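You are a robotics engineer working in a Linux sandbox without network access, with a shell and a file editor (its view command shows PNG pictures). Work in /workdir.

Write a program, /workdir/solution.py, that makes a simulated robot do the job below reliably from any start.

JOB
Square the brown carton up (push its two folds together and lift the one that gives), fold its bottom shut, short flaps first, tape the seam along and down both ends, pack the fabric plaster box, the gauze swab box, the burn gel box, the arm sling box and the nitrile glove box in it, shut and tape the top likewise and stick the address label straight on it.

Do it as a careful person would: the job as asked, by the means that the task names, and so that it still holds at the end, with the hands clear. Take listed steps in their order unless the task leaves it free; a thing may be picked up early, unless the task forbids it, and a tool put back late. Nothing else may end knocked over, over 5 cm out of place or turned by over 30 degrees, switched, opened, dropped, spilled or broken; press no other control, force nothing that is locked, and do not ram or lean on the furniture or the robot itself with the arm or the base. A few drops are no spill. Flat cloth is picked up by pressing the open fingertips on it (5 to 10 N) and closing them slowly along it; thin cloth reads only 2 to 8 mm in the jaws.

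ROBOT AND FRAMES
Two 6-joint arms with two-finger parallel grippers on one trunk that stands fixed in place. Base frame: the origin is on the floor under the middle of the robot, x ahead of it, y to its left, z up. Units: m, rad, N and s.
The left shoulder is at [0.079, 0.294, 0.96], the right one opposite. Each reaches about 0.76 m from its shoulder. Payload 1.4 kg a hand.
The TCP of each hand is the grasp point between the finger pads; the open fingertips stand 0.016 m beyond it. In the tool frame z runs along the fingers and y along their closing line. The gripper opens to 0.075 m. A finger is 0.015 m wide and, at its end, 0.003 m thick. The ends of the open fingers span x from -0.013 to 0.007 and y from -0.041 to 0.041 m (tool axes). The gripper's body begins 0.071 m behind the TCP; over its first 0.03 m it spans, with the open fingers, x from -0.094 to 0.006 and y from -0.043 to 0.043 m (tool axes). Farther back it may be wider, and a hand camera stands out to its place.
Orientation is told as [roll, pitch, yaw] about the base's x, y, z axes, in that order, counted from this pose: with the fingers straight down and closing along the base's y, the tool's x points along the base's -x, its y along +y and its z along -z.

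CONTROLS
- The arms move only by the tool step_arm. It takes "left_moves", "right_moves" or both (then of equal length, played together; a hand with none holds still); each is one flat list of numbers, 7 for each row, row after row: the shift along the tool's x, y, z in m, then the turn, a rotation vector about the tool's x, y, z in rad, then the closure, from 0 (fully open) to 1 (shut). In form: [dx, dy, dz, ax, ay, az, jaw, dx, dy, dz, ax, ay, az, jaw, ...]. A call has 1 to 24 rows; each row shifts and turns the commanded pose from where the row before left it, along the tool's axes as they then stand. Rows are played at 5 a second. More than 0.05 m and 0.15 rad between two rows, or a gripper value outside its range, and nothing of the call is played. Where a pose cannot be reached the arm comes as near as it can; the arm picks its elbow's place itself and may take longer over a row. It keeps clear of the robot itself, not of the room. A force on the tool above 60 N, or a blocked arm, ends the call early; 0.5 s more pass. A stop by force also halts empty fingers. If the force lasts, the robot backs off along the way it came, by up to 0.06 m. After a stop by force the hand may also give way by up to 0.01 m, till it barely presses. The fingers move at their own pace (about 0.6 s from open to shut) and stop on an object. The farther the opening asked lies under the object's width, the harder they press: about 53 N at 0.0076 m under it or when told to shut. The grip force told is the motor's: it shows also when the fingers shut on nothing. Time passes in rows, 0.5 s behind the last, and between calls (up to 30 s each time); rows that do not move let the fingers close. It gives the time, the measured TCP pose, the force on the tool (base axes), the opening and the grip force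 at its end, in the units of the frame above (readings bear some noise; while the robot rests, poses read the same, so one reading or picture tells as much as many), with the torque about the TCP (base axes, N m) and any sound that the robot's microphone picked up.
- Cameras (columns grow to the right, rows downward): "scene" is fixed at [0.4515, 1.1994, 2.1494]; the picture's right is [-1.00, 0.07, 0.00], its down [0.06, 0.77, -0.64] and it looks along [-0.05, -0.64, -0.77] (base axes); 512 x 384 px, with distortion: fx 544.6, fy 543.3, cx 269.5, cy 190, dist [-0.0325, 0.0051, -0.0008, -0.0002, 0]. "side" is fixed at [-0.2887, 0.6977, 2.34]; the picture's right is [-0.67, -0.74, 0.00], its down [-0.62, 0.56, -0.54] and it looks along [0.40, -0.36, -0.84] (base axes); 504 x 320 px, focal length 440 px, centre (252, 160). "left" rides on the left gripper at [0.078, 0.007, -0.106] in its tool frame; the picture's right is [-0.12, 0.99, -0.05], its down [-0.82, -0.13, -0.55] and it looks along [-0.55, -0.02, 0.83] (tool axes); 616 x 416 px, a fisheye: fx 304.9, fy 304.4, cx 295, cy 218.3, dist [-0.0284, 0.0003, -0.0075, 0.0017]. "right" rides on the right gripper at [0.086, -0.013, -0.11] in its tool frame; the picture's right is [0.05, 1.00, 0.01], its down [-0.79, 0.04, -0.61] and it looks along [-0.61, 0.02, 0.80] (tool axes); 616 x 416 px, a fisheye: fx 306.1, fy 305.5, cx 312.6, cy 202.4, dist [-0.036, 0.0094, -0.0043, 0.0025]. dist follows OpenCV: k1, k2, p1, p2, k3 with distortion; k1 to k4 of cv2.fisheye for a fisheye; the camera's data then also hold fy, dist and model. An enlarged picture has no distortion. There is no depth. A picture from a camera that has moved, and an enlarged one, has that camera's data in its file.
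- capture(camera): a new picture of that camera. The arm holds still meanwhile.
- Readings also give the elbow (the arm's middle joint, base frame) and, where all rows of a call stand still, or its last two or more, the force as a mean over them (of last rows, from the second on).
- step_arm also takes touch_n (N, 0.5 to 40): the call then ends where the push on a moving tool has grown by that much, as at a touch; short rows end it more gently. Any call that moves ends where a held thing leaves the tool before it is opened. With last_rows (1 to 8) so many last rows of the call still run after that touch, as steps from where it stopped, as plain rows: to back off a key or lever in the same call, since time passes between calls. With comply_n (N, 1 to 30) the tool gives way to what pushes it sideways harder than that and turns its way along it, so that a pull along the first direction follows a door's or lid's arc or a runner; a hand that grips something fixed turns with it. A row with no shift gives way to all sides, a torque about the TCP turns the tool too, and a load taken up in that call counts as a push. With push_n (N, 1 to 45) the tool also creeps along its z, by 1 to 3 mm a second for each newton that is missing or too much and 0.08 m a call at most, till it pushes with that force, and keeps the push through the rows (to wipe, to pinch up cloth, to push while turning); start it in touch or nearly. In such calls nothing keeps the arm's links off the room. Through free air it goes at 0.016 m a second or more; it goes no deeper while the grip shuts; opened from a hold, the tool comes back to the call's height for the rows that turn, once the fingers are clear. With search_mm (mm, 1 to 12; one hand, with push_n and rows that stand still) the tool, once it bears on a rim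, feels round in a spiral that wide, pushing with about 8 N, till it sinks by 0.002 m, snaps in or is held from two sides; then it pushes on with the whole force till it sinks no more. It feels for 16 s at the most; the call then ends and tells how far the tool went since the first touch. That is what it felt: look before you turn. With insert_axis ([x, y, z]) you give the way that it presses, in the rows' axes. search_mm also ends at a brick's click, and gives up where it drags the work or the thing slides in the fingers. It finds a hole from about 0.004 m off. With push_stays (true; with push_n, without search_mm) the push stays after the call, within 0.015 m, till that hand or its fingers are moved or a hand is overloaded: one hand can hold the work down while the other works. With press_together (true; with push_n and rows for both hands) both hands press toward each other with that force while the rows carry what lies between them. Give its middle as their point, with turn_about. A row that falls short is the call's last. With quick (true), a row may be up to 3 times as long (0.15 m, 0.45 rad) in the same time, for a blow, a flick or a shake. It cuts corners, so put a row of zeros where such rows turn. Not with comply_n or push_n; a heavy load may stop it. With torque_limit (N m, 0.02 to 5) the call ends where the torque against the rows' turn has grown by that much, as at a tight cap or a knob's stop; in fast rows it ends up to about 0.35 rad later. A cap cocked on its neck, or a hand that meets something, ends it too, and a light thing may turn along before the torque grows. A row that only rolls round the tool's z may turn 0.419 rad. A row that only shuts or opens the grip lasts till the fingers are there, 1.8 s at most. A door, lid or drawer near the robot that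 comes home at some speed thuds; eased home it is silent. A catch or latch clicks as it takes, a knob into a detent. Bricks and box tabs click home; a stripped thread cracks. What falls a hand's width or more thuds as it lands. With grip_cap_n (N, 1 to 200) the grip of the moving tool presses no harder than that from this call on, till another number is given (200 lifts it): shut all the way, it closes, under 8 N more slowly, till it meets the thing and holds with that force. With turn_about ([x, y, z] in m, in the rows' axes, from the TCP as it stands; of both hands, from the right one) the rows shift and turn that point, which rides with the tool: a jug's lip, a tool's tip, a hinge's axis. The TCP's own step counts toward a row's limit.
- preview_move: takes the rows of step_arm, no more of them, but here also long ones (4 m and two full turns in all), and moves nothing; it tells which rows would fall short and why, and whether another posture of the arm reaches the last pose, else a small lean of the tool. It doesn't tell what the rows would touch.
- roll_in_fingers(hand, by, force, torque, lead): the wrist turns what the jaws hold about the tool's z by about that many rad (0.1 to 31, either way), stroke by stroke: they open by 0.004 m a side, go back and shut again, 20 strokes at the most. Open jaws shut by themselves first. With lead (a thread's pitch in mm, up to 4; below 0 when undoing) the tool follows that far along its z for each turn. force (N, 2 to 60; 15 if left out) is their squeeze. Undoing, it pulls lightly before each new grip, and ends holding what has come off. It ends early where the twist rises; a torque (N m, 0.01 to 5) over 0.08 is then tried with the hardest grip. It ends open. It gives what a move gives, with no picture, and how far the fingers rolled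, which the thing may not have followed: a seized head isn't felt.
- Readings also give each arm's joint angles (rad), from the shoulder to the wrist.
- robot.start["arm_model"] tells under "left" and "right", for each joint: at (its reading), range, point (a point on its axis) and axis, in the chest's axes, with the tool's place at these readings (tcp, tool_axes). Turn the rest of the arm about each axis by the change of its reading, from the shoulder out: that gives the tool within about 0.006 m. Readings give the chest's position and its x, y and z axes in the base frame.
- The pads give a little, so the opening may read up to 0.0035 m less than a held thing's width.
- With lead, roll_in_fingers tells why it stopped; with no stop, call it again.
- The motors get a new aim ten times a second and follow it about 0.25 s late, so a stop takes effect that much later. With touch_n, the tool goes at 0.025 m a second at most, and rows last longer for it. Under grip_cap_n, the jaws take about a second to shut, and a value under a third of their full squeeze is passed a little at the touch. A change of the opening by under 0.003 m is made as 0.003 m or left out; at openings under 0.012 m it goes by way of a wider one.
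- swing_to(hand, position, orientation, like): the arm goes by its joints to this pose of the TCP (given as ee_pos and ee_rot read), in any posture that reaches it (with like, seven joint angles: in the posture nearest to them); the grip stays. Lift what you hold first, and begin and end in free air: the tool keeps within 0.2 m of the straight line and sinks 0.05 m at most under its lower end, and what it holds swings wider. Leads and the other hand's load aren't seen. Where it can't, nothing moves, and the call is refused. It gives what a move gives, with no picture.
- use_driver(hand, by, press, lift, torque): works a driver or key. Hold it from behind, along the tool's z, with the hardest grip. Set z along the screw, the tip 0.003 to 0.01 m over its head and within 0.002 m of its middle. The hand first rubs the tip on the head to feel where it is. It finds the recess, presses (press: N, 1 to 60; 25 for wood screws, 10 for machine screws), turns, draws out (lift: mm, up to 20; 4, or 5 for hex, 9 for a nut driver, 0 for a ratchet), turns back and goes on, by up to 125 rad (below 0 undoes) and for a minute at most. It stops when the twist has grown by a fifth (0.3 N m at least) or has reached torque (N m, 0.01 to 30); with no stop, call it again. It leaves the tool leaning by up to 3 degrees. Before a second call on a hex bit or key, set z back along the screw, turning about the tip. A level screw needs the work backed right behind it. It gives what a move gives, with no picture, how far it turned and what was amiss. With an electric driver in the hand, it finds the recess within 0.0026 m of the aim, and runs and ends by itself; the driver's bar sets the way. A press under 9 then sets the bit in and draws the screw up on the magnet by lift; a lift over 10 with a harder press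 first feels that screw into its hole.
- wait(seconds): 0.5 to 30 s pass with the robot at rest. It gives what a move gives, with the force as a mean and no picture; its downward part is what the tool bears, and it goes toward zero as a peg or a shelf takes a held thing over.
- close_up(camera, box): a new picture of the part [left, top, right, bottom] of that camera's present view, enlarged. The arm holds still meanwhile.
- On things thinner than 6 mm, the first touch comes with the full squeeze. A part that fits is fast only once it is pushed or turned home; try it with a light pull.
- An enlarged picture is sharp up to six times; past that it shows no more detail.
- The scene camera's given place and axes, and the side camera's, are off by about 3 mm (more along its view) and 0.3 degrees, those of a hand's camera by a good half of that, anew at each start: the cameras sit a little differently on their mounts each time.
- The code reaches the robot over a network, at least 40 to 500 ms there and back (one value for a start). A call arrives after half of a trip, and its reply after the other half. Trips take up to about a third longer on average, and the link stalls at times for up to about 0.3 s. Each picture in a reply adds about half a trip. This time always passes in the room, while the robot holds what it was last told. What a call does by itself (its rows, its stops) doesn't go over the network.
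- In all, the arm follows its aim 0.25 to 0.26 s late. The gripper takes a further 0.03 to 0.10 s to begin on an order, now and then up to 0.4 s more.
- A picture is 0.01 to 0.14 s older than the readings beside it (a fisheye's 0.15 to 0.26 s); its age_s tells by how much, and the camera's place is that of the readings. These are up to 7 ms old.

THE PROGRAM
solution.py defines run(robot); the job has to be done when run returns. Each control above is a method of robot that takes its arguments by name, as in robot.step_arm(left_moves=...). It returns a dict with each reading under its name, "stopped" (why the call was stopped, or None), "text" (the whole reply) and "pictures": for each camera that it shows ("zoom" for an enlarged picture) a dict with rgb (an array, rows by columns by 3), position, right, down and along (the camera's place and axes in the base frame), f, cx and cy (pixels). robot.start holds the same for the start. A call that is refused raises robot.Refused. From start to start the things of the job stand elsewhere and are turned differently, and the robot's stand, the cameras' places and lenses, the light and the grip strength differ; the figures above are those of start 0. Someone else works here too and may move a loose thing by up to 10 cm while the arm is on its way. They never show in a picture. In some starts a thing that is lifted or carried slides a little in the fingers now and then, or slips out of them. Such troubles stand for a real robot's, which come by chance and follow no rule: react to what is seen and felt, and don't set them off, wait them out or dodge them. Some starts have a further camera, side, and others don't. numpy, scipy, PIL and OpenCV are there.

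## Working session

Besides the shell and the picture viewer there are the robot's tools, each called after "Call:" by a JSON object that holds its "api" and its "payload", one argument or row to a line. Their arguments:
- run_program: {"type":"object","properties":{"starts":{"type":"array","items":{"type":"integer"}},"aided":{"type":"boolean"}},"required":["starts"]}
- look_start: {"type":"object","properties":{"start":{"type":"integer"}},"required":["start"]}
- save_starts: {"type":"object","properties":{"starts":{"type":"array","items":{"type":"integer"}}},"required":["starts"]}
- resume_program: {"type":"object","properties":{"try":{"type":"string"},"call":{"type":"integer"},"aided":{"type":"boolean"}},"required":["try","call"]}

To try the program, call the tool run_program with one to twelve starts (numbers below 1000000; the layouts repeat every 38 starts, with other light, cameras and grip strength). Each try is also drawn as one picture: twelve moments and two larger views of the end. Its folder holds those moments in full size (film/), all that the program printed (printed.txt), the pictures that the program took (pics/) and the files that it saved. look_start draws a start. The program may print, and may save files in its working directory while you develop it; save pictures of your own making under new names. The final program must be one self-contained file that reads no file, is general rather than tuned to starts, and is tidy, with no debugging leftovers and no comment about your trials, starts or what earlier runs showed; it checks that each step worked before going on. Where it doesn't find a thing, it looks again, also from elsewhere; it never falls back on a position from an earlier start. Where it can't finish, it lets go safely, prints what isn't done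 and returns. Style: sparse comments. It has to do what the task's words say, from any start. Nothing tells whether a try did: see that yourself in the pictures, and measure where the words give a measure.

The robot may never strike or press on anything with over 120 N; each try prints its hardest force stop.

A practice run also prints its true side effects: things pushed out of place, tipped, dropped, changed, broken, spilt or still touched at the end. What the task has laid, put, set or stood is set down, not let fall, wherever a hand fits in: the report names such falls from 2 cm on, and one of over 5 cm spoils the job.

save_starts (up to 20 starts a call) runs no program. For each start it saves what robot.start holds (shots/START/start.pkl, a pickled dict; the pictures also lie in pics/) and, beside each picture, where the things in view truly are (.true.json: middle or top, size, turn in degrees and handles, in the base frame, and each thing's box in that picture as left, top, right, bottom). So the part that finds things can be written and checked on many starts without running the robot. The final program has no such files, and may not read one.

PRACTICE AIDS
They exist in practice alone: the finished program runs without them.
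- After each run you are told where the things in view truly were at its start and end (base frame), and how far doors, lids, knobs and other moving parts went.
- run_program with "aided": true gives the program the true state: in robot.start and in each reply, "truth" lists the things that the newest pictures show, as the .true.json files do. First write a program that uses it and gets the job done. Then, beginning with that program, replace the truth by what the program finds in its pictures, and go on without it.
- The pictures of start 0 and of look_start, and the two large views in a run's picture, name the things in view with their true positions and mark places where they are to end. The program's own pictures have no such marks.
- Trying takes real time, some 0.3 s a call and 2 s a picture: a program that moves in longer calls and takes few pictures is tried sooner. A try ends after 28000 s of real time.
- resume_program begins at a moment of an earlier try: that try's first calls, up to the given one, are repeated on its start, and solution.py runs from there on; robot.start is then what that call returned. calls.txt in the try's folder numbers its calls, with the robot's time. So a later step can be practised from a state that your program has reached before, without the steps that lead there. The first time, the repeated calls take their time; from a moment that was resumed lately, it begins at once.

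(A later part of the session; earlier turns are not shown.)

```bash
cd /workdir && wc -l src/*.py dev/*.py && cat src/00_base.py src/10_space.py src/20_rig.py
```

```text
   230 src/00_base.py
   106 src/10_space.py
   257 src/20_rig.py
   133 src/30_calib.py
   120 src/35_fit.py
   157 src/40_plan.py
    51 src/42_survey.py
   134 src/45_things.py
   142 src/47_bench.py
    78 src/55_square.py
   101 src/60_carton.py
   130 src/65_flaps.py
   146 src/70_tape.py
   116 src/75_pack.py
    25 dev/an.py
    27 dev/an2.py
    65 dev/ba.py
    15 dev/data.py
    52 dev/kin.py
    28 dev/layouts.py
   186 dev/lib.py
    65 dev/mot.py
    20 dev/t.py
    24 dev/t_cal.py
    17 dev/t_cal2.py
    25 dev/t_map.py
    18 dev/t_see.py
     5 dev/t_survey.py
    18 dev/up.py
    40 dev/x_fold.py
    20 dev/x_gun.py
    26 dev/x_label.py
    30 dev/x_tape.py
    37 dev/x_tape1.py
  2644 total
"""Erect a carton, tape its bottom, pack five boxes, tape its top and label it."""
from dataclasses import dataclass, field, replace
from functools import cached_property
from itertools import product

import cv2
import numpy as np
from scipy import sparse
from scipy.ndimage import map_coordinates
from scipy.optimize import least_squares
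from scipy.sparse.csgraph import connected_components, dijkstra
from scipy.spatial.distance import cdist
from scipy.spatial.transform import Rotation

X, Y, Z = np.eye(3)
DOWN = np.diag([-1.0, 1.0, -1.0])
rad = np.radians


class Failed(Exception):
    """A step could not be done."""


# ---------------------------------------------------------------- geometry

def vec(*values):
    return np.array(values, float)


def norm(v):
    return np.sqrt(np.einsum("...i,...i", v, v))


def unit(v):
    return np.asarray(v, float) / np.maximum(norm(v), 1e-12)[..., None]


def wrap(angle, period=2 * np.pi):
    return (angle + period / 2) % period - period / 2


def skew(v):
    return np.cross(np.eye(3), np.asarray(v, float)[..., None, :])


def turn(axis, angle):
    k = skew(axis)
    angle = np.asarray(angle, float)[..., None, None]
    return np.eye(3) + np.sin(angle) * k + (1 - np.cos(angle)) * (k @ k)


def exp(rotvec):
    return Rotation.from_rotvec(rotvec).as_matrix()


def log(matrix):
    return Rotation.from_matrix(matrix).as_rotvec()


def aim(z, x):
    """Axes with the given z, and x as near the given one as can be."""
    z = unit(z)
    x = unit(x - z * np.dot(x, z))
    return np.column_stack([x, np.cross(z, x), z])


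def pose(position=(0, 0, 0), axes=np.eye(3)):
    position, axes = np.asarray(position, float), np.asarray(axes)
    T = np.zeros(np.broadcast_shapes(position.shape[:-1], axes.shape[:-2]) + (4, 4))
    T[..., :3, :3], T[..., :3, 3], T[..., 3, 3] = axes, position, 1
    return T


def inv(T):
    return np.linalg.inv(T)


def at(T, points):
    return np.asarray(points, float) @ T[:3, :3].T + T[:3, 3]


def shifted(T, by):
    return pose(by) @ T


def turned(T, point, axis, angle):
    return pose(point, turn(axis, angle)) @ pose(-point) @ T


def yaw_of(v):
    return np.arctan2(v[1], v[0])


def apart(A, B):
    return norm(B[:3, 3] - A[:3, 3]), norm(log(A[:3, :3].T @ B[:3, :3]))


def between(A, B, share):
    share = np.asarray(share, float)[..., None]
    return pose(A[:3, 3] + share * (B[:3, 3] - A[:3, 3]), A[:3, :3] @ exp(share * log(A[:3, :3].T @ B[:3, :3])))


# ---------------------------------------------------------------- cameras

class View:
    """A picture with its lens, its camera's pose and colour cast, and the arms as they then stood."""

    def __init__(self, name, data):
        self.name, self.rgb = name, np.asarray(data["rgb"], np.uint8)
        self.f = vec(data["f"], data.get("fy", data["f"]))
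        self.c = vec(data["cx"], data["cy"])
        self.model, self.dist = data.get("model"), data.get("dist")
        self.size = vec(*self.rgb.shape[1::-1])
        u, _, v = np.linalg.svd(np.column_stack([data["right"], data["down"], data["along"]]))
        self.told = self.T = pose(data["position"], u @ v)
        self.cast, self.arms = np.zeros(3), []

    @cached_property
    def tones(self):
        """Brightness, red against green and blue against green, as logarithms."""
        logs = np.log(cv2.GaussianBlur(self.rgb.astype(np.float32), (0, 0), 0.7) + 10)
        return logs @ np.float32([(1 / 3, 1, 0), (1 / 3, -1, -1), (1 / 3, 0, 1)])

    def tones_at(self, pixels):
        grid = np.float32(pixels).reshape(len(pixels), -1, 2)
        tones = cv2.remap(self.tones, grid, None, cv2.INTER_LINEAR, borderMode=cv2.BORDER_REPLICATE)
        return tones.reshape(pixels.shape[:-1] + (3,)) - np.float32(self.cast)

    def _stretch(self, angle):
        return np.polyval(np.r_[self.dist[3::-1], 1], angle * angle)

    def pixels(self, points):
        v = (np.asarray(points, float) - self.T[:3, 3]) @ self.T[:3, :3]
        if self.model == "fisheye":
            angle = np.minimum(np.arctan2(norm(v[..., :2]), v[..., 2]), 1.5)
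            xy = unit(v[..., :2]) * (angle * self._stretch(angle))[..., None]
        else:
            xy = v[..., :2] / np.maximum(v[..., 2:], 1e-3)
            if self.model:
                k1, k2, p1, p2, k3 = self.dist
                r2 = np.minimum(norm(xy) ** 2, 2)[..., None]
                xy = xy * (1 + r2 * (k1 + r2 * (k2 + r2 * k3)) + 2 * xy @ vec(p2, p1)[:, None]) + r2 * vec(p2, p1)
        return xy * self.f + self.c

    def own_rays(self, pixels):
        xy = (np.asarray(pixels, float).reshape(-1, 2) - self.c) / self.f
        if self.model == "fisheye":
            angle = norm(xy)
            for _ in range(8):
                angle = norm(xy) / self._stretch(np.minimum(angle, 1.5))
            return np.column_stack([unit(xy) * np.sin(angle)[:, None], np.cos(angle)])
        if self.model:
            xy = cv2.undistortPoints(xy[:, None], np.eye(3), np.asarray(self.dist, float))[:, 0]
        return unit(np.column_stack([xy, np.ones(len(xy))]))

    def shows(self, pixels, border=2):
        inside = np.all((pixels >= border) & (pixels <= self.size - 1 - border), axis=-1)
        if self.model == "fisheye":
            inside &= norm((pixels - self.c) / self.f) < 0.98
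        return inside

    def sees(self, points, hiders=()):
        eye = self.T[:3, 3]
        seen = self.shows(self.pixels(points)) & ((points - eye) @ self.T[:3, 2] > 0.04)
        for hider in [*hiders, *self.arms]:
            seen[seen] = ~hider.hides(eye, points[seen])
        return seen


# ---------------------------------------------------------------- arm model

UPPER, FORE, FORE_BEND, WRIST = 0.264, 0.25224, 0.24017, 0.074
WRIST_TO_TCP = vec(0.044, 0, 0.1663)
LOW = vec(-2.58, -1.535, 0.035, -1.535, -1.535, -2.059)
HIGH = vec(2.58, 2.059, 3.054, 1.535, 1.535, 2.059)
USUAL = vec(0, 0.2, 1.7, 1.24, 0, 0)
STIFFNESS = vec(80, 80, 80, 10, 10, 10)
STICTION = vec(0.005, 0.016, 0.014, 0.010, 0.0075, 0.009)
FLEX = vec(0.001, 0.001, 0.001, 0.011, 0.015, 0.015)


class Arm:
    """Kinematics of one arm; all methods take stacks of poses or joint angles."""

    def __init__(self, base):
        self.base = base

    def links(self, q):
        """Frames at shoulder, elbow, first and second wrist joint, the roll joint and the TCP."""
        q = np.moveaxis(np.asarray(q, float), -1, 0)
        shoulder = pose(self.base, turn(Z, q[0])) @ pose((0.02, 0, 0), turn(Y, q[1]))
        elbow = shoulder @ pose((0, 0, UPPER), turn(Y, q[2]))
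        pitch = elbow @ pose((-0.06, 0, 0.245), turn(Y, q[3]))
        swing = pitch @ pose((0, 0, WRIST), turn(X, q[4]))
        roll = swing @ pose(axes=turn(Z, q[5]))
        return shoulder, elbow, pitch, swing, roll, roll @ pose(WRIST_TO_TCP)

    def tool(self, q):
        return self.links(q)[-1]

    def joints(self, T):
        """Joint angles for tool poses, and their least distance from a limit."""
        w = T[..., :3, 3] - T[..., :3, :3] @ WRIST_TO_TCP - self.base
        q1 = np.arctan2(w[..., 1], w[..., 0])
        M = turn(Z, -q1) @ T[..., :3, :3]
        pitch = wrap(np.arctan2(M[..., 0, 2], M[..., 2, 2]) - 2.4) + 2.4
        x = norm(w[..., :2]) - 0.02 - WRIST * np.sin(pitch)
        z = w[..., 2] - WRIST * np.cos(pitch)
        reach = np.hypot(x, z)
        bend = np.arccos(np.clip((reach ** 2 - UPPER ** 2 - FORE ** 2) / (2 * UPPER * FORE), -1, 1))
        q2 = np.arctan2(x, z) - np.arctan2(FORE * np.sin(bend), UPPER + FORE * np.cos(bend))
        q3 = bend + FORE_BEND
        q = np.stack([q1, q2, q3, pitch - q2 - q3, np.arcsin(np.clip(-M[..., 1, 2], -1, 1)),
                      np.arctan2(M[..., 1, 0], M[..., 1, 1])], axis=-1)
        return q, np.minimum(np.minimum(q - LOW, HIGH - q).min(axis=-1), (UPPER + FORE - reach) * 10)

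    def torques(self, q, point, force):
        """Joint torques of a force at a point given in tool axes."""
        *frames, tcp = self.links(q)
        axes = [Z] + [F[:3, k] for F, k in zip(frames, (1, 1, 1, 0, 2))]
        places = [self.base] + [F[:3, 3] for F in frames]
        return np.sum(np.cross(at(tcp, point) - places, force) * axes, axis=1)

    def own_weight(self, q):
        """Rough joint torques of the arm's own weight."""
        _, elbow, pitch, _, _, tcp = self.links(q)
        masses = ((1.2, elbow[:3, 3], 2), (1.37, pitch[:3, 3], 3), (0.5, at(pitch, (-0.05, 0, 0.11)), 4),
                  (0.55, at(tcp, (-0.044, 0, -0.09)), 6))
        return sum(self.torques(q, at(inv(tcp), place), -9.81 * mass * Z) * (np.arange(6) < joints)
                   for mass, place, joints in masses)


# ---------------------------------------------------------------- clearance

@dataclass
class Block:
    """A box-shaped obstacle; a contact that is meant is allowed for by slack."""
    T: np.ndarray
    size: np.ndarray
    slack: float = 0.0

    def distance(self, points):
        d = np.abs((points - self.T[:3, 3]) @ self.T[:3, :3]) - np.asarray(self.size) / 2
        return norm(np.maximum(d, 0)) + np.minimum(d.max(axis=-1), 0) + self.slack

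    @property
    def corners(self):
        return at(self.T, np.array(list(product((-0.5, 0.5), repeat=3))) * self.size)

    def edges(self):
        """Points on the edges, each with the edge's direction."""
        points = np.array(list(product(np.linspace(-0.42, 0.42, 7), (-0.5, 0.5), (-0.5, 0.5))))
        return np.vstack([np.c_[at(self.T, np.roll(points, k, axis=1) * self.size), np.tile(self.T[:3, k], (len(points), 1))]
                          for k in range(3) if self.size[k] > 0.005])

    def hides(self, eye, points):
        half = np.maximum(np.asarray(self.size) / 2 - self.slack - 0.0004, 0)
        start, way = (eye - self.T[:3, 3]) @ self.T[:3, :3], (points - eye) @ self.T[:3, :3] + 1e-12
        middle, reach = -start / way, half / np.abs(way)
        return (middle - reach).max(axis=-1).clip(0) < (middle + reach).min(axis=-1).clip(None, 1)


class Drum(Block):
    """A cylinder about the z axis."""

    def distance(self, points):
        own = (points - self.T[:3, 3]) @ self.T[:3, :3]
        d = np.stack([norm(own[..., :2]), np.abs(own[..., 2])], axis=-1) - self.size[1:] / 2
        return norm(np.maximum(d, 0)) + np.minimum(d.max(axis=-1), 0) + self.slack

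    def edges(self):
        axes = turn(Z, np.linspace(0, 2 * np.pi, int(8 + 300 * self.size[0]), endpoint=False))
        return np.vstack([np.c_[at(self.T, (axes @ X + end * Z) * self.size / 2), axes @ Y @ self.T[:3, :3].T] for end in (-1, 1)])

    def hides(self, eye, points):
        back = points[..., None, :] + np.geomspace(0.002, 0.16, 14)[:, None] * unit(eye - points)[..., None, :]
        return self.distance(back).min(axis=-1) < -0.0004


@dataclass
class Cluster:
    """An obstacle made of balls, each as x, y, z and radius."""
    balls: np.ndarray

    def distance(self, points):
        return (cdist(points.reshape(-1, 3), self.balls[:, :3]) - self.balls[:, 3]).min(axis=1).reshape(points.shape[:-1])

    def hides(self, eye, points):
        rays, balls = points.reshape(-1, 3) - eye, self.balls[:, :3] - eye
        along = np.float32(unit(rays)) @ np.float32(balls).T
        grazing = np.sqrt(np.maximum(norm(balls) ** 2 - (self.balls[:, 3] + 0.005) ** 2, 0.03 ** 2))
        met = (along > np.float32(grazing)) & (along < np.float32(norm(rays))[:, None])
        return met.any(axis=1).reshape(points.shape[:-1])


def string(start, end, radius, count):
    return np.linspace(vec(*start, radius), vec(*end, radius), count)


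def placed(T, balls):
    centres = balls[:, :3] @ T[..., :3, :3].mT + T[..., None, :3, 3]
    return np.concatenate([centres, np.broadcast_to(balls[:, 3:], centres.shape[:-1] + (1,))], axis=-1)


# z, thickness and the x of the back edge
SECTIONS = ((0.0145, 0.003, -0.008), (0.009, 0.004, -0.014), (0.003, 0.005, -0.019), (-0.004, 0.007, -0.025),
            (-0.012, 0.011, -0.032), (-0.022, 0.015, -0.039), (-0.033, 0.019, -0.05), (-0.046, 0.023, -0.072),
            (-0.06, 0.026, -0.098))
FINGER = np.vstack([string((back + t / 2, t / 2, z), (0.007 - t / 2, t / 2, z), t / 2, 4) for z, t, back in SECTIONS])
PALM = np.vstack([string((-0.088, y, -0.083), (-0.005, y, -0.083), 0.015, 5) for y in (-0.033, 0, 0.033)]
                 + [string((-0.044, 0, -0.11), (-0.044, 0, -0.18), 0.036, 3),
                    string((0.005, 0, -0.128), (0.065, 0, -0.122), 0.012, 4), [(0.087, 0, -0.118, 0.026)]])
LIMBS = (string((0, 0, 0.09), (0, 0, UPPER), 0.048, 4), string((-0.055, 0, 0.05), (-0.06, 0, 0.245), 0.042, 5),
         np.vstack([string((-0.04, 0, WRIST), (-0.075, 0, WRIST), 0.036, 2), [(-0.055, 0, 0.03, 0.036)]]))


def tool_balls(gap):
    finger = FINGER + (0, gap / 2, 0, 0)
    return np.vstack([finger, finger * (1, -1, 1, 1), PALM])


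def clearance(balls, obstacles, enough=0.05):
    """Least distance between each set of balls and the obstacles."""
    least = np.full(len(balls), enough)
    leaders = np.arange(balls.shape[1]) // 6 * 6
    reach = np.maximum.reduceat(norm(balls[..., :3] - balls[:, leaders, :3]) + balls[..., 3], leaders[::6], axis=1)
    for obstacle in obstacles:
        near = obstacle.distance(balls[:, ::6, :3]) - reach < least[:, None]
        if near.any():
            sets, which = np.nonzero(near[:, leaders // 6])
            np.minimum.at(least, sets, obstacle.distance(balls[sets, which, :3]) - balls[sets, which, 3])
    return least


def eased(blocks, slack):
    return [replace(block, slack=slack) for block in blocks]


# ---------------------------------------------------------------- moving

OPEN_WIDTH = 0.075
MOST_ROWS = 24
TIP = vec(0.005, 0, 0.016)


@dataclass
class Aim:
    """A true tool pose, the opening, and the force that a point of the tool is to exert there."""
    T: np.ndarray
    gap: float = None
    push: np.ndarray = field(default_factory=lambda: np.zeros(3))
    point: np.ndarray = field(default_factory=lambda: TIP)


class Hand(Arm):
    """An arm with its calibration, its last order and its last readings."""

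    def __init__(self, name, start):
        model = start["arm_model"][name]
        super().__init__(vec(*model["point"][0][:2], model["point"][1][2]) + start["chest position"])
        self.name, self.side = name, 1 if name == "left" else -1
        self.offset, self.shift, self.flex, self.stiction = np.zeros(6), np.zeros(3), FLEX, STICTION
        self.heading, self.trim = np.zeros(6), np.zeros(6)
        self.load, self.held = (0.0, np.zeros(3)), np.zeros((0, 4))
        self.read(start)
        self.order = self.told
        self.goal = Aim(self.T, OPEN_WIDTH)
        self.lens = View(name, start["pictures"][name])
        self.mount = inv(self.told) @ self.lens.told

    def read(self, reply):
        angles = Rotation.from_euler("xyz", reply[self.name + "_ee_rot"])
        self.told = pose(reply[self.name + "_ee_pos"] + self.shift, angles.as_matrix() @ DOWN)
        self.q = self.joints(self.told)[0]
        self.gap = reply[self.name + "_gripper_width"]

    @property
    def strain(self):
        """Joint torques from outside, as the joints' lag behind their order shows them."""
        return (self.q - self.joints(self.order)[0] + self.heading * self.stiction) * STIFFNESS

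    @property
    def true_q(self):
        return self.q + self.offset + self.flex * (self.own_weight(self.q) + self.strain)

    @property
    def T(self):
        return self.tool(self.true_q)

    def balls(self, q, gap=None):
        shoulder, elbow, pitch, _, _, tcp = self.links(q)
        tool = np.vstack([tool_balls(self.gap if gap is None else gap), self.held])
        return np.concatenate([placed(T, part) for T, part in zip((tcp, shoulder, elbow, pitch), (tool, *LIMBS))], axis=-2)

    def obstacle(self, T=None, gap=None):
        balls = self.balls(self.true_q if T is None else self.joints(T)[0], gap)
        return Cluster(balls[(balls[:, 3] > 0.009) | (np.arange(len(balls)) % 3 == 0)])

    def weight(self, q):
        return self.torques(q, self.load[1], -9.81 * self.load[0] * Z)

    def weigh(self, centre):
        """The mass that hangs at a point of the tool."""
        per_kilo = self.torques(self.q, centre, -9.81 * Z) / (STICTION * STIFFNESS)
        return per_kilo @ (self.strain / (STICTION * STIFFNESS)) / (per_kilo @ per_kilo)

    def levers(self, point):
        return np.column_stack([self.torques(self.q, point, axis) for axis in (X, Y, Z)])

    def felt(self, point=TIP):
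        """The force on a point of the tool, without the load's weight."""
        trust = 1 / (STICTION * STIFFNESS)
        return np.linalg.lstsq(self.levers(point) * trust[:, None], (self.strain - self.weight(self.q)) * trust)[0]

    @property
    def miss(self):
        return at(self.goal.T, self.goal.point) - at(self.T, self.goal.point)

    def lacking(self):
        """The force that would take the tool's point to its goal."""
        levers = self.levers(self.goal.point)
        return np.linalg.solve(levers.T / STIFFNESS @ levers + np.eye(3) / 1500, self.miss)

    def orders(self, aims):
        """Poses to command so that the soft, sticky joints reach the aims."""
        out, last = [], self.joints(self.goal.T)[0]
        for goal in aims:
            q = self.joints(goal.T)[0]
            self.heading = np.clip(self.heading + (q - last) / 0.003, -1, 1)
            outside = self.weight(q) - self.torques(q, goal.point, goal.push)
            motor = q - self.offset - self.flex * (self.own_weight(q) + outside)
            motor += self.heading * self.stiction + self.trim - outside / STIFFNESS
            out.append(self.tool(np.clip(motor, LOW + 0.004, HIGH - 0.004)))
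            last = q
        return out

    def row(self, order, gap):
        step = inv(self.order) @ order
        self.order = order
        return [*step[:3, 3], *log(step[:3, :3]), np.clip(1 - gap / OPEN_WIDTH, 0, 1)]


def rows_of(start, aims, counts):
    """Aims for single rows: so many for each leg of the way."""
    out = []
    for goal, count in zip(aims, counts):
        goal = replace(goal, gap=start.gap if goal.gap is None else goal.gap)
        for share in np.arange(1, count + 1) / count:
            out.append(replace(goal, T=between(start.T, goal.T, share),
                               push=start.push + share * (goal.push - start.push)))
        start = goal
    return out


class Rig:
    """The robot, moved in true coordinates."""

    def __init__(self, robot):
        self.robot, self.heard = robot, ""
        self.left, self.right = self.hands = [Hand(name, robot.start) for name in ("left", "right")]
        self.fixed = {name: View(name, data) for name, data in robot.start["pictures"].items()
                      if name in ("scene", "side")}
        grey = np.vstack([hand.balls(hand.q) for hand in self.hands])
        grey = grey[grey[:, 3] > 0.009, :3]
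        for view in (*self.fixed.values(), self.left.lens, self.right.lens):
            if view.sees(grey).sum() > 10:
                view.cast = np.median(view.tones_at(view.pixels(grey[view.sees(grey)])), axis=0) * (0, 1, 1)

    def other(self, hand):
        return self.right if hand is self.left else self.left

    def call(self, name, **arguments):
        reply = getattr(self.robot, name)(**arguments)
        for hand in self.hands:
            if hand.name + "_ee_pos" in reply:
                hand.read(reply)
        self.heard += " " + str(reply.get("heard", ""))
        return reply

    def hears(self, sound):
        """Whether the sound came since this was last asked."""
        heard, self.heard = self.heard, ""
        return sound in heard

    def move(self, ways, speed=0.15, spin=0.55, rest=0, **options):
        """Move hands along their lists of aims, leg by leg together. Returns why it stopped, or None."""
        ways = {hand: [a if isinstance(a, Aim) else Aim(a) for a in way] for hand, way in ways.items()}
        legs = max(map(len, ways.values()))
        counts = np.ones(legs + rest, int)
        for hand, way in ways.items():
            way += way[-1:] * (len(counts) - len(way))
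            for k, (a, b) in enumerate(zip([hand.goal] + way, way)):
                far, angle = apart(a.T, b.T)
                counts[k] = max(counts[k], np.ceil(5 * max(far / speed, angle / spin, norm(b.push - a.push) / 8) - 1e-6))
        rows = {hand: rows_of(hand.goal, way, counts) for hand, way in ways.items()}
        orders = {hand: hand.orders(rows[hand]) for hand in ways}
        steps = []
        for k in range(counts.sum()):
            spans = {hand: (orders[hand][k - 1] if k else hand.order, orders[hand][k]) for hand in ways}
            parts = int(max(np.max(vec(*apart(*span)) / (0.049, 0.148)) for span in spans.values())) + 1
            steps += [{hand: (between(*spans[hand], (i + 1) / parts), rows[hand][k]) for hand in ways}
                      for i in range(parts)]
        for first in range(0, len(steps), MOST_ROWS):
            batch = steps[first:first + MOST_ROWS]
            before = {hand: (hand.order, hand.goal) for hand in ways}
            moves = {hand.name + "_moves": [float(x) for step in batch
                                            for x in hand.row(step[hand][0], step[hand][1].gap)] for hand in ways}
            stopped = self.call("step_arm", **moves, **options)["stopped"]
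            for hand in ways:
                hand.goal = batch[-1][hand][1]
            if stopped:
                self._stopped_in([before] + batch)
                return stopped
        return None

    def _stopped_in(self, steps):
        step = min(steps, key=lambda s: sum(np.dot(apart(hand.told, s[hand][0]), (1, 0.1)) for hand in s))
        for hand in step:
            hand.order, hand.heading = hand.told, np.zeros(6)
            hand.goal = Aim(hand.T, step[hand][1].gap)

    def go(self, hand, *aims, **how):
        return self.move({hand: aims}, **how)

    def lead(self, ways, most=6.0, sliding=False, speed=0.05):
        """Move against a resistance, leg by leg, making up the force that lacks; when sliding, only across the push."""
        extra = {hand: np.zeros(3) for hand in ways}
        for aims in zip(*ways.values()):
            for hand, goal in zip(ways, aims):
                extra[hand] -= sliding * unit(goal.push) * (extra[hand] @ unit(goal.push))
                extra[hand] *= most / max(norm(extra[hand]), most)
            if self.move({hand: [replace(goal, push=goal.push + extra[hand])] for hand, goal in zip(ways, aims)}, speed):
                raise Failed("an arm was blocked")
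            for hand in ways:
                extra[hand] += 0.8 * hand.lacking()

    def grip(self, hand, gap, force=200):
        self.go(hand, replace(hand.goal, gap=gap), rest=3 if force == 200 else 7, grip_cap_n=force)
        return hand.gap

    def settle(self, hand, within=0.0015, point=TIP):
        """Take out what is left of the error, in free air."""
        for _ in range(3):
            if norm(at(hand.T, point) - at(hand.goal.T, point)) < within:
                break
            miss = hand.joints(hand.goal.T)[0] - hand.true_q
            short = miss * hand.heading > 0
            hand.trim += np.clip(miss, -0.05, 0.05) * (short | (np.abs(miss) > hand.stiction))
            hand.heading = np.where(~short & (np.abs(miss) > 0.003), 0.6 * np.sign(miss), hand.heading)
            self.go(hand, hand.goal, rest=1)

    def swing(self, hand, T):
        """Go by the joints; this also makes the commanded pose known again."""
        hand.trim = np.zeros(6)
        goal = Aim(T, hand.goal.gap)
        order = hand.orders([goal])[0]
        angles = Rotation.from_matrix(order[:3, :3] @ DOWN).as_euler("xyz")
        try:
            reply = self.call("swing_to", hand=hand.name, position=(order[:3, 3] - hand.shift).tolist(),
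                              orientation=angles.tolist())
        except self.robot.Refused:
            return False
        if reply["stopped"]:
            self._stopped_in([{hand: (order, goal)}])
            return False
        hand.order, hand.goal = order, goal
        return True

    def camera(self, name):
        """The named camera's lens at its present, true pose."""
        for hand in self.hands:
            hand.lens.T = hand.T @ hand.mount
        camera = self.fixed.get(name) or getattr(self, name).lens
        camera.arms = [hand.obstacle() for hand in self.hands]
        return camera

    def look(self, name, points=None):
        """A whole picture, or an enlarged one of the part that holds the points (None if out of view)."""
        camera = self.camera(name)
        if points is None:
            view = View(name, self.call("capture", camera=name)["pictures"][name])
        else:
            pixels = camera.pixels(points)
            low, high = np.maximum(pixels.min(axis=0) - 3, 0), np.minimum(pixels.max(axis=0) + 3, camera.size)
            if np.any(high - low < 12):
                return None
            try:
                reply = self.call("close_up", camera=name, box=[int(x) for x in (*low, *high)])
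            except self.robot.Refused:
                return None
            view = View(name, reply["pictures"]["zoom"])
        view.T, view.cast, view.arms = camera.T, camera.cast, camera.arms
        return view
```

```bash
cd /workdir && cat src/35_fit.py src/40_plan.py src/42_survey.py
```

```text
# ---------------------------------------------------------------- fitting shapes to pictures

def crossings(view, edges, reach):
    """Look across a shape's edges: the directions in space, and the offsets and strengths of the picture's edges there."""
    points, along = edges[:, :3], edges[:, 3:]
    rays = points - view.T[:3, 3]
    across = unit(np.cross(rays, along))
    step = max(np.median(norm(rays)) / view.f[0], 0.0005)
    offsets = np.arange(-int(reach / step) - 4, int(reach / step) + 5) * step
    lines = view.pixels(points[:, None] + offsets[:, None] * across[:, None])
    tangent = view.pixels(points + step * unit(np.cross(across, rays))) - view.pixels(points)
    profile = view.tones_at(lines[:, :, None] + np.arange(-3, 4)[:, None] * tangent[:, None, None]).mean(axis=2)
    slope = norm((profile[:, 2:] - profile[:, :-2]) * (1, 1.5, 1.5))
    before, here, after = slope[:, :-2], slope[:, 1:-1], slope[:, 2:]
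    peak = (here >= before) & (here > after) & view.shows(lines[:, 2:-2])
    places = offsets[2:-2] + step * peak * (after - before) / np.maximum(4 * here - 2 * after - 2 * before, 1e-9)
    strength = peak * here ** 2 / (here ** 2 + 0.05 ** 2 + (0.3 * here.max(axis=1, keepdims=True)) ** 2)
    best = np.argsort(-strength, axis=1)[:, :5]
    return across, np.take_along_axis(places, best, 1), np.take_along_axis(strength, best, 1)


def edges_of(parts):
    return np.vstack([part.edges() for part in parts])


def fit(views, thing, spread, hiders=()):
    """Vary a thing till its edges lie on the pictures'. Returns it and the share of its edges that were found."""
    random, x, support = np.random.default_rng(0), np.zeros(len(spread)), 0.0
    for scatter in (1, 0.5, 0.15):
        parts = thing.varied(x).shape()
        edges = edges_of(parts)
        moves = np.stack([edges_of(thing.varied(x + 0.01 * step).shape()) - edges for step in np.diag(spread)], axis=-1)[:, :3] / 0.01
        wide = np.clip(scatter * np.sqrt(np.mean(norm(moves) ** 2)), 0.0015, 0.015)
        found = []
        for view in views:
            seen = view.sees(edges[:, :3], [*parts, *hiders])
            if seen.sum() > 5:
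                across, places, strength = crossings(view, edges[seen], 2.5 * wide)
                found.append((np.einsum("ni,nij->nj", across, moves[seen]), places, strength))
        if not found:
            return thing, 0.0
        slopes, places, strength = (np.float32(np.vstack(part)) for part in zip(*found))
        steps = random.normal(0, scatter, (int(40 * scatter), len(x))) * (np.arange(int(40 * scatter)) > 0)[:, None]
        for width in np.geomspace(max(0.5 * wide, 0.001), 0.001, 7):
            miss = places - np.float32(steps @ slopes.T)[..., None]
            near = strength / (1 + (miss / np.float32(1.5 * width)) ** 2) ** 2
            weight = 0.2 * near.max(axis=2) / width ** 2
            pull = weight * (near * miss).sum(axis=2) / (near.sum(axis=2) + 1e-9)
            off = (x - guess) / spread + steps
            steps += np.linalg.solve(slopes.T * weight[:, None] @ slopes + np.eye(len(x)), (pull @ slopes - off)[..., None])[..., 0]
        best = np.argmax(near.max(axis=2).sum(axis=1) - norm(off) ** 2)
        x, support = x + spread * steps[best], near[best].max(axis=1).sum() / (len(slopes) + 5)
    return thing.varied(x), support


@dataclass(frozen=True)
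class Colour:
    """The range of a colour's tints from pale to deep, and the least brightness that counts fully."""
    pale: tuple
    deep: tuple
    within: float = 0.07
    bright: float = 3.7

    def likeness(self, tones):
        tint, span = tones[..., 1:] - np.float32(self.pale), np.float32(self.deep) - np.float32(self.pale)
        off = norm(tint - np.clip(tint @ span / (span @ span), 0, 1)[..., None] * span)
        return np.exp(-0.5 * (off / self.within) ** 2) * np.clip(1 + 2 * (tones[..., 0] - self.bright), 0, 1)

    def share(self, views, parts, hiders):
        """How much of a shape shows this colour."""
        points = np.vstack([0.8 * part.edges()[:, :3] + 0.2 * part.T[:3, 3] for part in parts])
        seen = [self.likeness(view.tones_at(view.pixels(points)))[view.sees(points, hiders)] for view in views]
        return np.concatenate([[0], *seen]).mean()


class Chart:
    """What the views show on a level plane through an area, as maps of tones and of the edges that they agree on."""

    def __init__(self, views, area, height, hiders=(), cell=0.005):
        xs, ys = (np.arange(own.min(), own.max(), cell) for own in area.corners.T[:2])
        self.cell, self.points = cell, np.stack(np.meshgrid(xs, ys, height), axis=-1)[:, :, 0]
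        self.inside = area.distance(self.points) <= 0
        self.tones = np.array([view.tones_at(view.pixels(self.points)) for view in views])
        self.weights = np.float32([view.sees(self.points, hiders) * (unit(view.T[:3, 3] - self.points)[..., 2] ** 2 + 0.1)
                                   for view in views])
        self.weights /= self.weights.sum(axis=0) + 0.02
        by_y, by_x = np.gradient(self.tones * np.float32((1, 1.5, 1.5)), axis=(1, 2))
        slopes = np.sum((by_x + 1j * by_y) / (np.hypot(by_x, by_y) + 0.05) * self.weights[..., None], axis=0)
        self.edges = np.sum(slopes ** 2, axis=-1) / (np.sum(np.abs(slopes) ** 2, axis=-1) + 0.15)

    def matches(self, colour, parts, yaws, rim):
        """For each yaw and place, how well a shape's section stands out in its colour and by its outline."""
        likeness = np.sum((colour.likeness(self.tones) - 0.25) * self.weights, axis=0)
        cells = int((max(norm(part.corners[:, :2]).max() for part in parts) + rim) / self.cell)
        steps = np.arange(-cells, cells + 1) * self.cell
        around = np.stack(np.meshgrid(steps, steps, self.points[0, 0, 2]), axis=-1)[:, :, 0]
        out = []
        for yaw in yaws:
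            far = np.min([part.distance(around @ turn(Z, yaw)) for part in parts], axis=0) / self.cell
            inner, outer = far < 0.5, (far > 1) & (far < rim / self.cell)
            by_y, by_x = np.gradient(far)
            outline = (by_x + 1j * by_y) ** 2 * (np.abs(far) < 1)
            outline /= np.abs(outline).sum() + 1
            pairs = ((likeness, inner / (inner.sum() + 1) - 0.7 * outer / (outer.sum() + 1)),
                     (self.edges.real, outline.real), (self.edges.imag, outline.imag))
            out.append(sum(cv2.filter2D(np.float32(shown), -1, np.float32(wanted), borderType=cv2.BORDER_CONSTANT)
                           for shown, wanted in pairs))
        return np.where(self.inside, out, -1)


def search(charts, colour, parts, yaws):
    """The likeliest level shifts and turns that bring a shape, built over the origin, to where the charts show it."""
    cell, points = charts[0].cell, charts[0].points
    scores = np.mean([chart.matches(colour, parts, yaws, 4 * cell) for chart in charts], axis=0)
    for _ in range(3):
        k, *place = np.unravel_index(scores.argmax(), scores.shape)
        yield pose(points[tuple(place)] * (1, 1, 0), turn(Z, yaws[k]))
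        scores[:, norm(points - points[tuple(place)]) < 4 * cell] = -1


# ---------------------------------------------------------------- planning

TRUNK = [Block(pose((-0.07, 0, 0.86)), (0.42, 0.9, 0.09)), Block(pose((-0.07, 0, 0.45)), (0.36, 0.36, 0.8))]


def all_axes(steepest=1.75, step=0.22):
    """Tool axes spread evenly over the directions from straight down to a little above level."""
    out = []
    for tilt in np.arange(0, steepest, step):
        for bearing in np.linspace(0, 2 * np.pi, max(1, round(2 * np.pi * np.sin(tilt) / step)), endpoint=False):
            lean = turn(turn(Z, bearing) @ Y, -tilt) @ DOWN
            out += list(lean @ turn(Z, np.arange(20) * np.pi / 10))
    return np.array(out)


ANY_AXES = all_axes()


def facing(direction, within):
    return ANY_AXES[ANY_AXES[:, :, 2] @ unit(direction) > np.cos(within)]


def touching(place, axes, point=TIP):
    """Tool poses that bring a point of the tool to a place."""
    return pose(place, axes) @ pose(-np.asarray(point))


def pinches(places, closing, step=0.12):
    """Tool poses at the places that close along a direction."""
    axes = aim(closing, vec(0.31, 0.47, 0.83))[:, [1, 2, 0]] @ turn(Y, np.arange(0, 2 * np.pi, step))
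    axes = np.vstack([axes, axes @ turn(Z, np.pi)])
    return pose(np.reshape(places, (-1, 1, 3)), axes).reshape(-1, 4, 4)


def unease(hand, T, obstacles, gap, room=0.015):
    """Cost of tool poses for being near joint limits or obstacles; over 100 where they cannot be taken."""
    q, margin = hand.joints(T)
    cost = np.where(margin > 0.05, 0.03 / np.maximum(margin, 0.05) ** 1.5 + 0.05 * norm(q[..., 4:]) ** 2, 1e4)
    usable = cost < 100
    if obstacles and usable.any():
        clear = clearance(hand.balls(q[usable], gap), obstacles, room)
        cost[usable] += 4 * (1 - clear / room) ** 2 + 100 * (clear < 0)
    return cost


def best_way(hand, stations, gap, liking=0.0, room=0.015, steady=3.0):
    """One pose from each station's (poses, obstacles), turning little between them. Returns the poses and their cost."""
    total, trail, last = None, [], None
    for T, obstacles in stations:
        if not len(T):
            return [], np.inf
        cost = unease(hand, T, obstacles, gap, room) + liking
        keep = np.argsort(cost)[:400]
        T, cost = T[keep], cost[keep]
        if last is None:
            total, back = cost, None
        else:
            turning = cdist(T[:, :3, :3].reshape(-1, 9), last[:, :3, :3].reshape(-1, 9)) / np.sqrt(2)
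            through = total + steady * turning * (1 + 3 * turning)
            total, back = cost + through.min(axis=1), through.argmin(axis=1)
        trail.append((T, back))
        last = T
    k, way = total.argmin(), []
    for T, back in trail[::-1]:
        way.append(T[k])
        k = None if back is None else back[k]
    return way[::-1], total.min()


def route(hand, start, end, obstacles, gap, room=0.025):
    """Joint angles along a free way from start to end, or None."""
    weights = vec(0.45, 0.4, 0.35, 0.25, 0.2, 0.1)
    at_ends = np.minimum(clearance(hand.balls(np.array([start, end]), gap), obstacles) - 0.002, room)

    def free(q):
        needed = np.minimum((at_ends + 0.15 * cdist(q * weights, [start * weights, end * weights])).min(axis=1), room)
        return clearance(hand.balls(q, gap), obstacles) >= needed

    def line(a, b):
        return np.linspace(a, b, int(norm((b - a) * weights) / 0.012) + 2)

    if free(line(start, end)).all():
        return line(start, end)
    random = np.random.default_rng(0)
    backed = [hand.joints(shifted(T, up * Z) @ pose((0, 0, -back))) for T in hand.tool([start, end])
              for up, back in product((0, 0.03, 0.07, 0.14), (0, 0.03, 0.07, 0.12))]
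    for count, spread in ((150, 0.3), (500, 0.55)):
        nodes = start + random.uniform(-0.15, 1.15, (count, 1)).clip(0, 1) * (end - start)
        nodes += random.normal(0, spread, (count, 6)) * random.uniform(0.2, 1, (count, 1))
        nodes = np.vstack([nodes.clip(LOW + 0.1, HIGH - 0.1)] + [q.clip(LOW + 0.05, HIGH - 0.05) for q, _ in backed])
        nodes = np.vstack([start, end, nodes[free(nodes) & (norm(hand.joints(hand.tool(nodes))[0] - nodes) < 1e-3)]])
        length = cdist(nodes * weights, nodes * weights) + 0.01
        checked = set()
        for _ in range(2 * count):
            far, before = dijkstra(length, indices=1, return_predecessors=True)
            if np.isinf(far[0]):
                break
            path = [0]
            while path[-1] != 1:
                path.append(before[path[-1]])
            for a, b in zip(path, path[1:]):
                if (a, b) not in checked and not free(line(nodes[a], nodes[b])).all():
                    length[a, b] = length[b, a] = 0
                    break
                checked.add((a, b))
            else:
                return np.vstack([line(nodes[a], nodes[b]) for a, b in zip(path, path[1:])])
    return None


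def travel(rig, hand, T, obstacles, gap=None, speed=0.22):
    """Take a hand through free air to a pose."""
    if gap is not None and abs(gap - hand.goal.gap) > 0.002:
        rig.grip(hand, gap)
    obstacles = [*obstacles, *TRUNK, rig.other(hand).obstacle()]
    start = np.clip(hand.joints(hand.goal.T)[0], LOW, HIGH)
    way = route(hand, start, hand.joints(T)[0], obstacles, None)
    if way is None:
        raise Failed("the %s arm finds no free way" % hand.name)
    hand.trim = np.zeros(6)
    if rig.go(hand, *hand.tool(way[:0:-3][::-1]), speed=speed, spin=0.7):
        raise Failed("the %s arm met something on its way" % hand.name)


def way_out(hand, T, obstacles, gap=None, way=None, room=0.028):
    """Poses that lead from this one into free air, about backwards or about in a given direction."""
    leans = np.array([(0, 0, 1)] + [(r * np.cos(a), r * np.sin(a), 1) for r in (0.35, 0.9) for a in np.arange(8) * np.pi / 4])
    steps = 0.012 * leans @ aim(-T[:3, 2] if way is None else way, vec(0.31, 0.47, 0.83)).T
    poses, clear = [T], [-1.0]
    while clear[-1] < room and len(poses) < 20:
        wanted = shifted(poses[-1], steps)
        q = hand.joints(wanted)[0].clip(LOW + 0.04, HIGH - 0.04)
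        free = clearance(hand.balls(q, gap), obstacles, room)
        k = np.argmax(free - 0.004 * norm(leans[:, :2]) - 3 * norm((hand.tool(q) - wanted)[:, :3, 3]))
        poses.append(hand.tool(q[k]))
        clear.append(free[k])
    return poses[:np.argmax(clear) + 1]


def reach(rig, hand, T, obstacles, gap=None, way=None):
    """Travel to where the way out of a pose ends, and ease in along it."""
    poses = way_out(hand, T, [*obstacles, *TRUNK], gap, way)
    travel(rig, hand, poses[-1], obstacles, gap)
    rig.go(hand, *poses[-2::-1], speed=0.07)
    rig.settle(hand, 0.002)


def withdraw(rig, hand, obstacles, way=None):
    hand.trim = np.zeros(6)
    rig.go(hand, *way_out(hand, hand.goal.T, [*obstacles, *TRUNK], None, way)[1:], speed=0.085)


def make_way(rig, hand, obstacles):
    if norm((hand.goal.T - hand.park)[:3, 3]) > 0.01:
        travel(rig, hand, hand.park, obstacles)


# ---------------------------------------------------------------- looking around

# x, y (towards the hand's own side), z, roll, pitch, yaw of the left hand; the right one mirrors them
OUTLOOKS = ((0.34, 0.33, 0.96, 0.5, -0.03, 0.2), (0.38, 0.30, 0.93, -0.15, -0.1, -1.3),
            (0.30, 0.22, 0.99, -0.5, -0.1, 0.2), (0.42, 0.22, 0.98, 0.3, -0.5, -0.7),
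            (0.38, 0.25, 0.93, -0.1, 0.0, 1.2), (0.38, 0.02, 0.98, -0.2, -0.2, -0.1),
            (0.36, -0.10, 0.95, -0.6, -0.3, 0.2), (0.33, 0.05, 0.92, 0.4, -0.2, -1.5),
            (0.28, 0.15, 0.93, 0.1, 0.1, -0.3))
NEAREST_WALL = Block(pose((0.5, -0.95, 1)), (3, 1, 2))


def choose_parking(rig, walls):
    """Poses beside the work that leave the scene camera the best view."""
    work = np.array(list(product(np.linspace(0.28, 0.62, 5), np.linspace(-0.5, 0.5, 11), (0.8,))))
    stands = np.array(list(product((1.0, 1.4, 0.6, 1.8, 0.2), (0.24, 0.16))))
    for hand in rig.hands:
        poses = np.array([pose((0.06, 0.3 * hand.side, 0), turn(Z, bearing * hand.side)) @ pose((out, 0, 1.0), turn(Y, -0.25) @ DOWN)
                          for bearing, out in stands])
        balls = hand.balls(hand.joints(poses)[0], OPEN_WIDTH)
        hidden = [Cluster(own).hides(rig.fixed["scene"].T[:3, 3], work) @ (1 + 2 * (np.abs(work[:, 1]) < 0.25)) for own in balls]
        hand.park = poses[np.argmin(hidden + np.arange(len(poses)) - 1e4 * clearance(balls, walls, 0.035))]


def survey(rig):
    """Look at the bench from many sides and calibrate. Returns the views and the points found in them."""
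    choose_parking(rig, [NEAREST_WALL])
    for hand in rig.hands:
        rig.swing(hand, hand.park)
    views = []
    for name in rig.fixed:
        views.append(rig.look(name))
        for y in (-0.35, 0, 0.35):
            views.append(rig.look(name, Block(pose((0.5, y, 0.8)), vec(0.5, 0.4, 0)).corners))
    for hand in rig.hands:
        lags = []
        for x, y, z, roll, pitch, yaw in OUTLOOKS:
            axes = Rotation.from_euler("xyz", (roll * hand.side, pitch, yaw * hand.side)).as_matrix() @ DOWN
            T = pose((x, y * hand.side, z), axes)
            if rig.swing(hand, hand.tool(hand.joints(T)[0] + 0.03 * vec(1, 1, -1, 1, 1, 1) * (-1) ** len(lags))):
                rig.go(hand, T, speed=0.03, rest=2)
                views.append(rig.look(hand.name))
                views[-1].q = hand.q
                lags.append((hand.joints(hand.order)[0] - hand.q) * hand.heading)
        if len(lags) < 4:
            raise Failed("the %s arm cannot look around" % hand.name)
        hand.stiction = np.clip(np.mean(lags, axis=0), 0.4 * STICTION, 2 * STICTION)
        rig.swing(hand, hand.park)
    views = [view for view in views if view]
    return views, calibrate(rig, views)
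```

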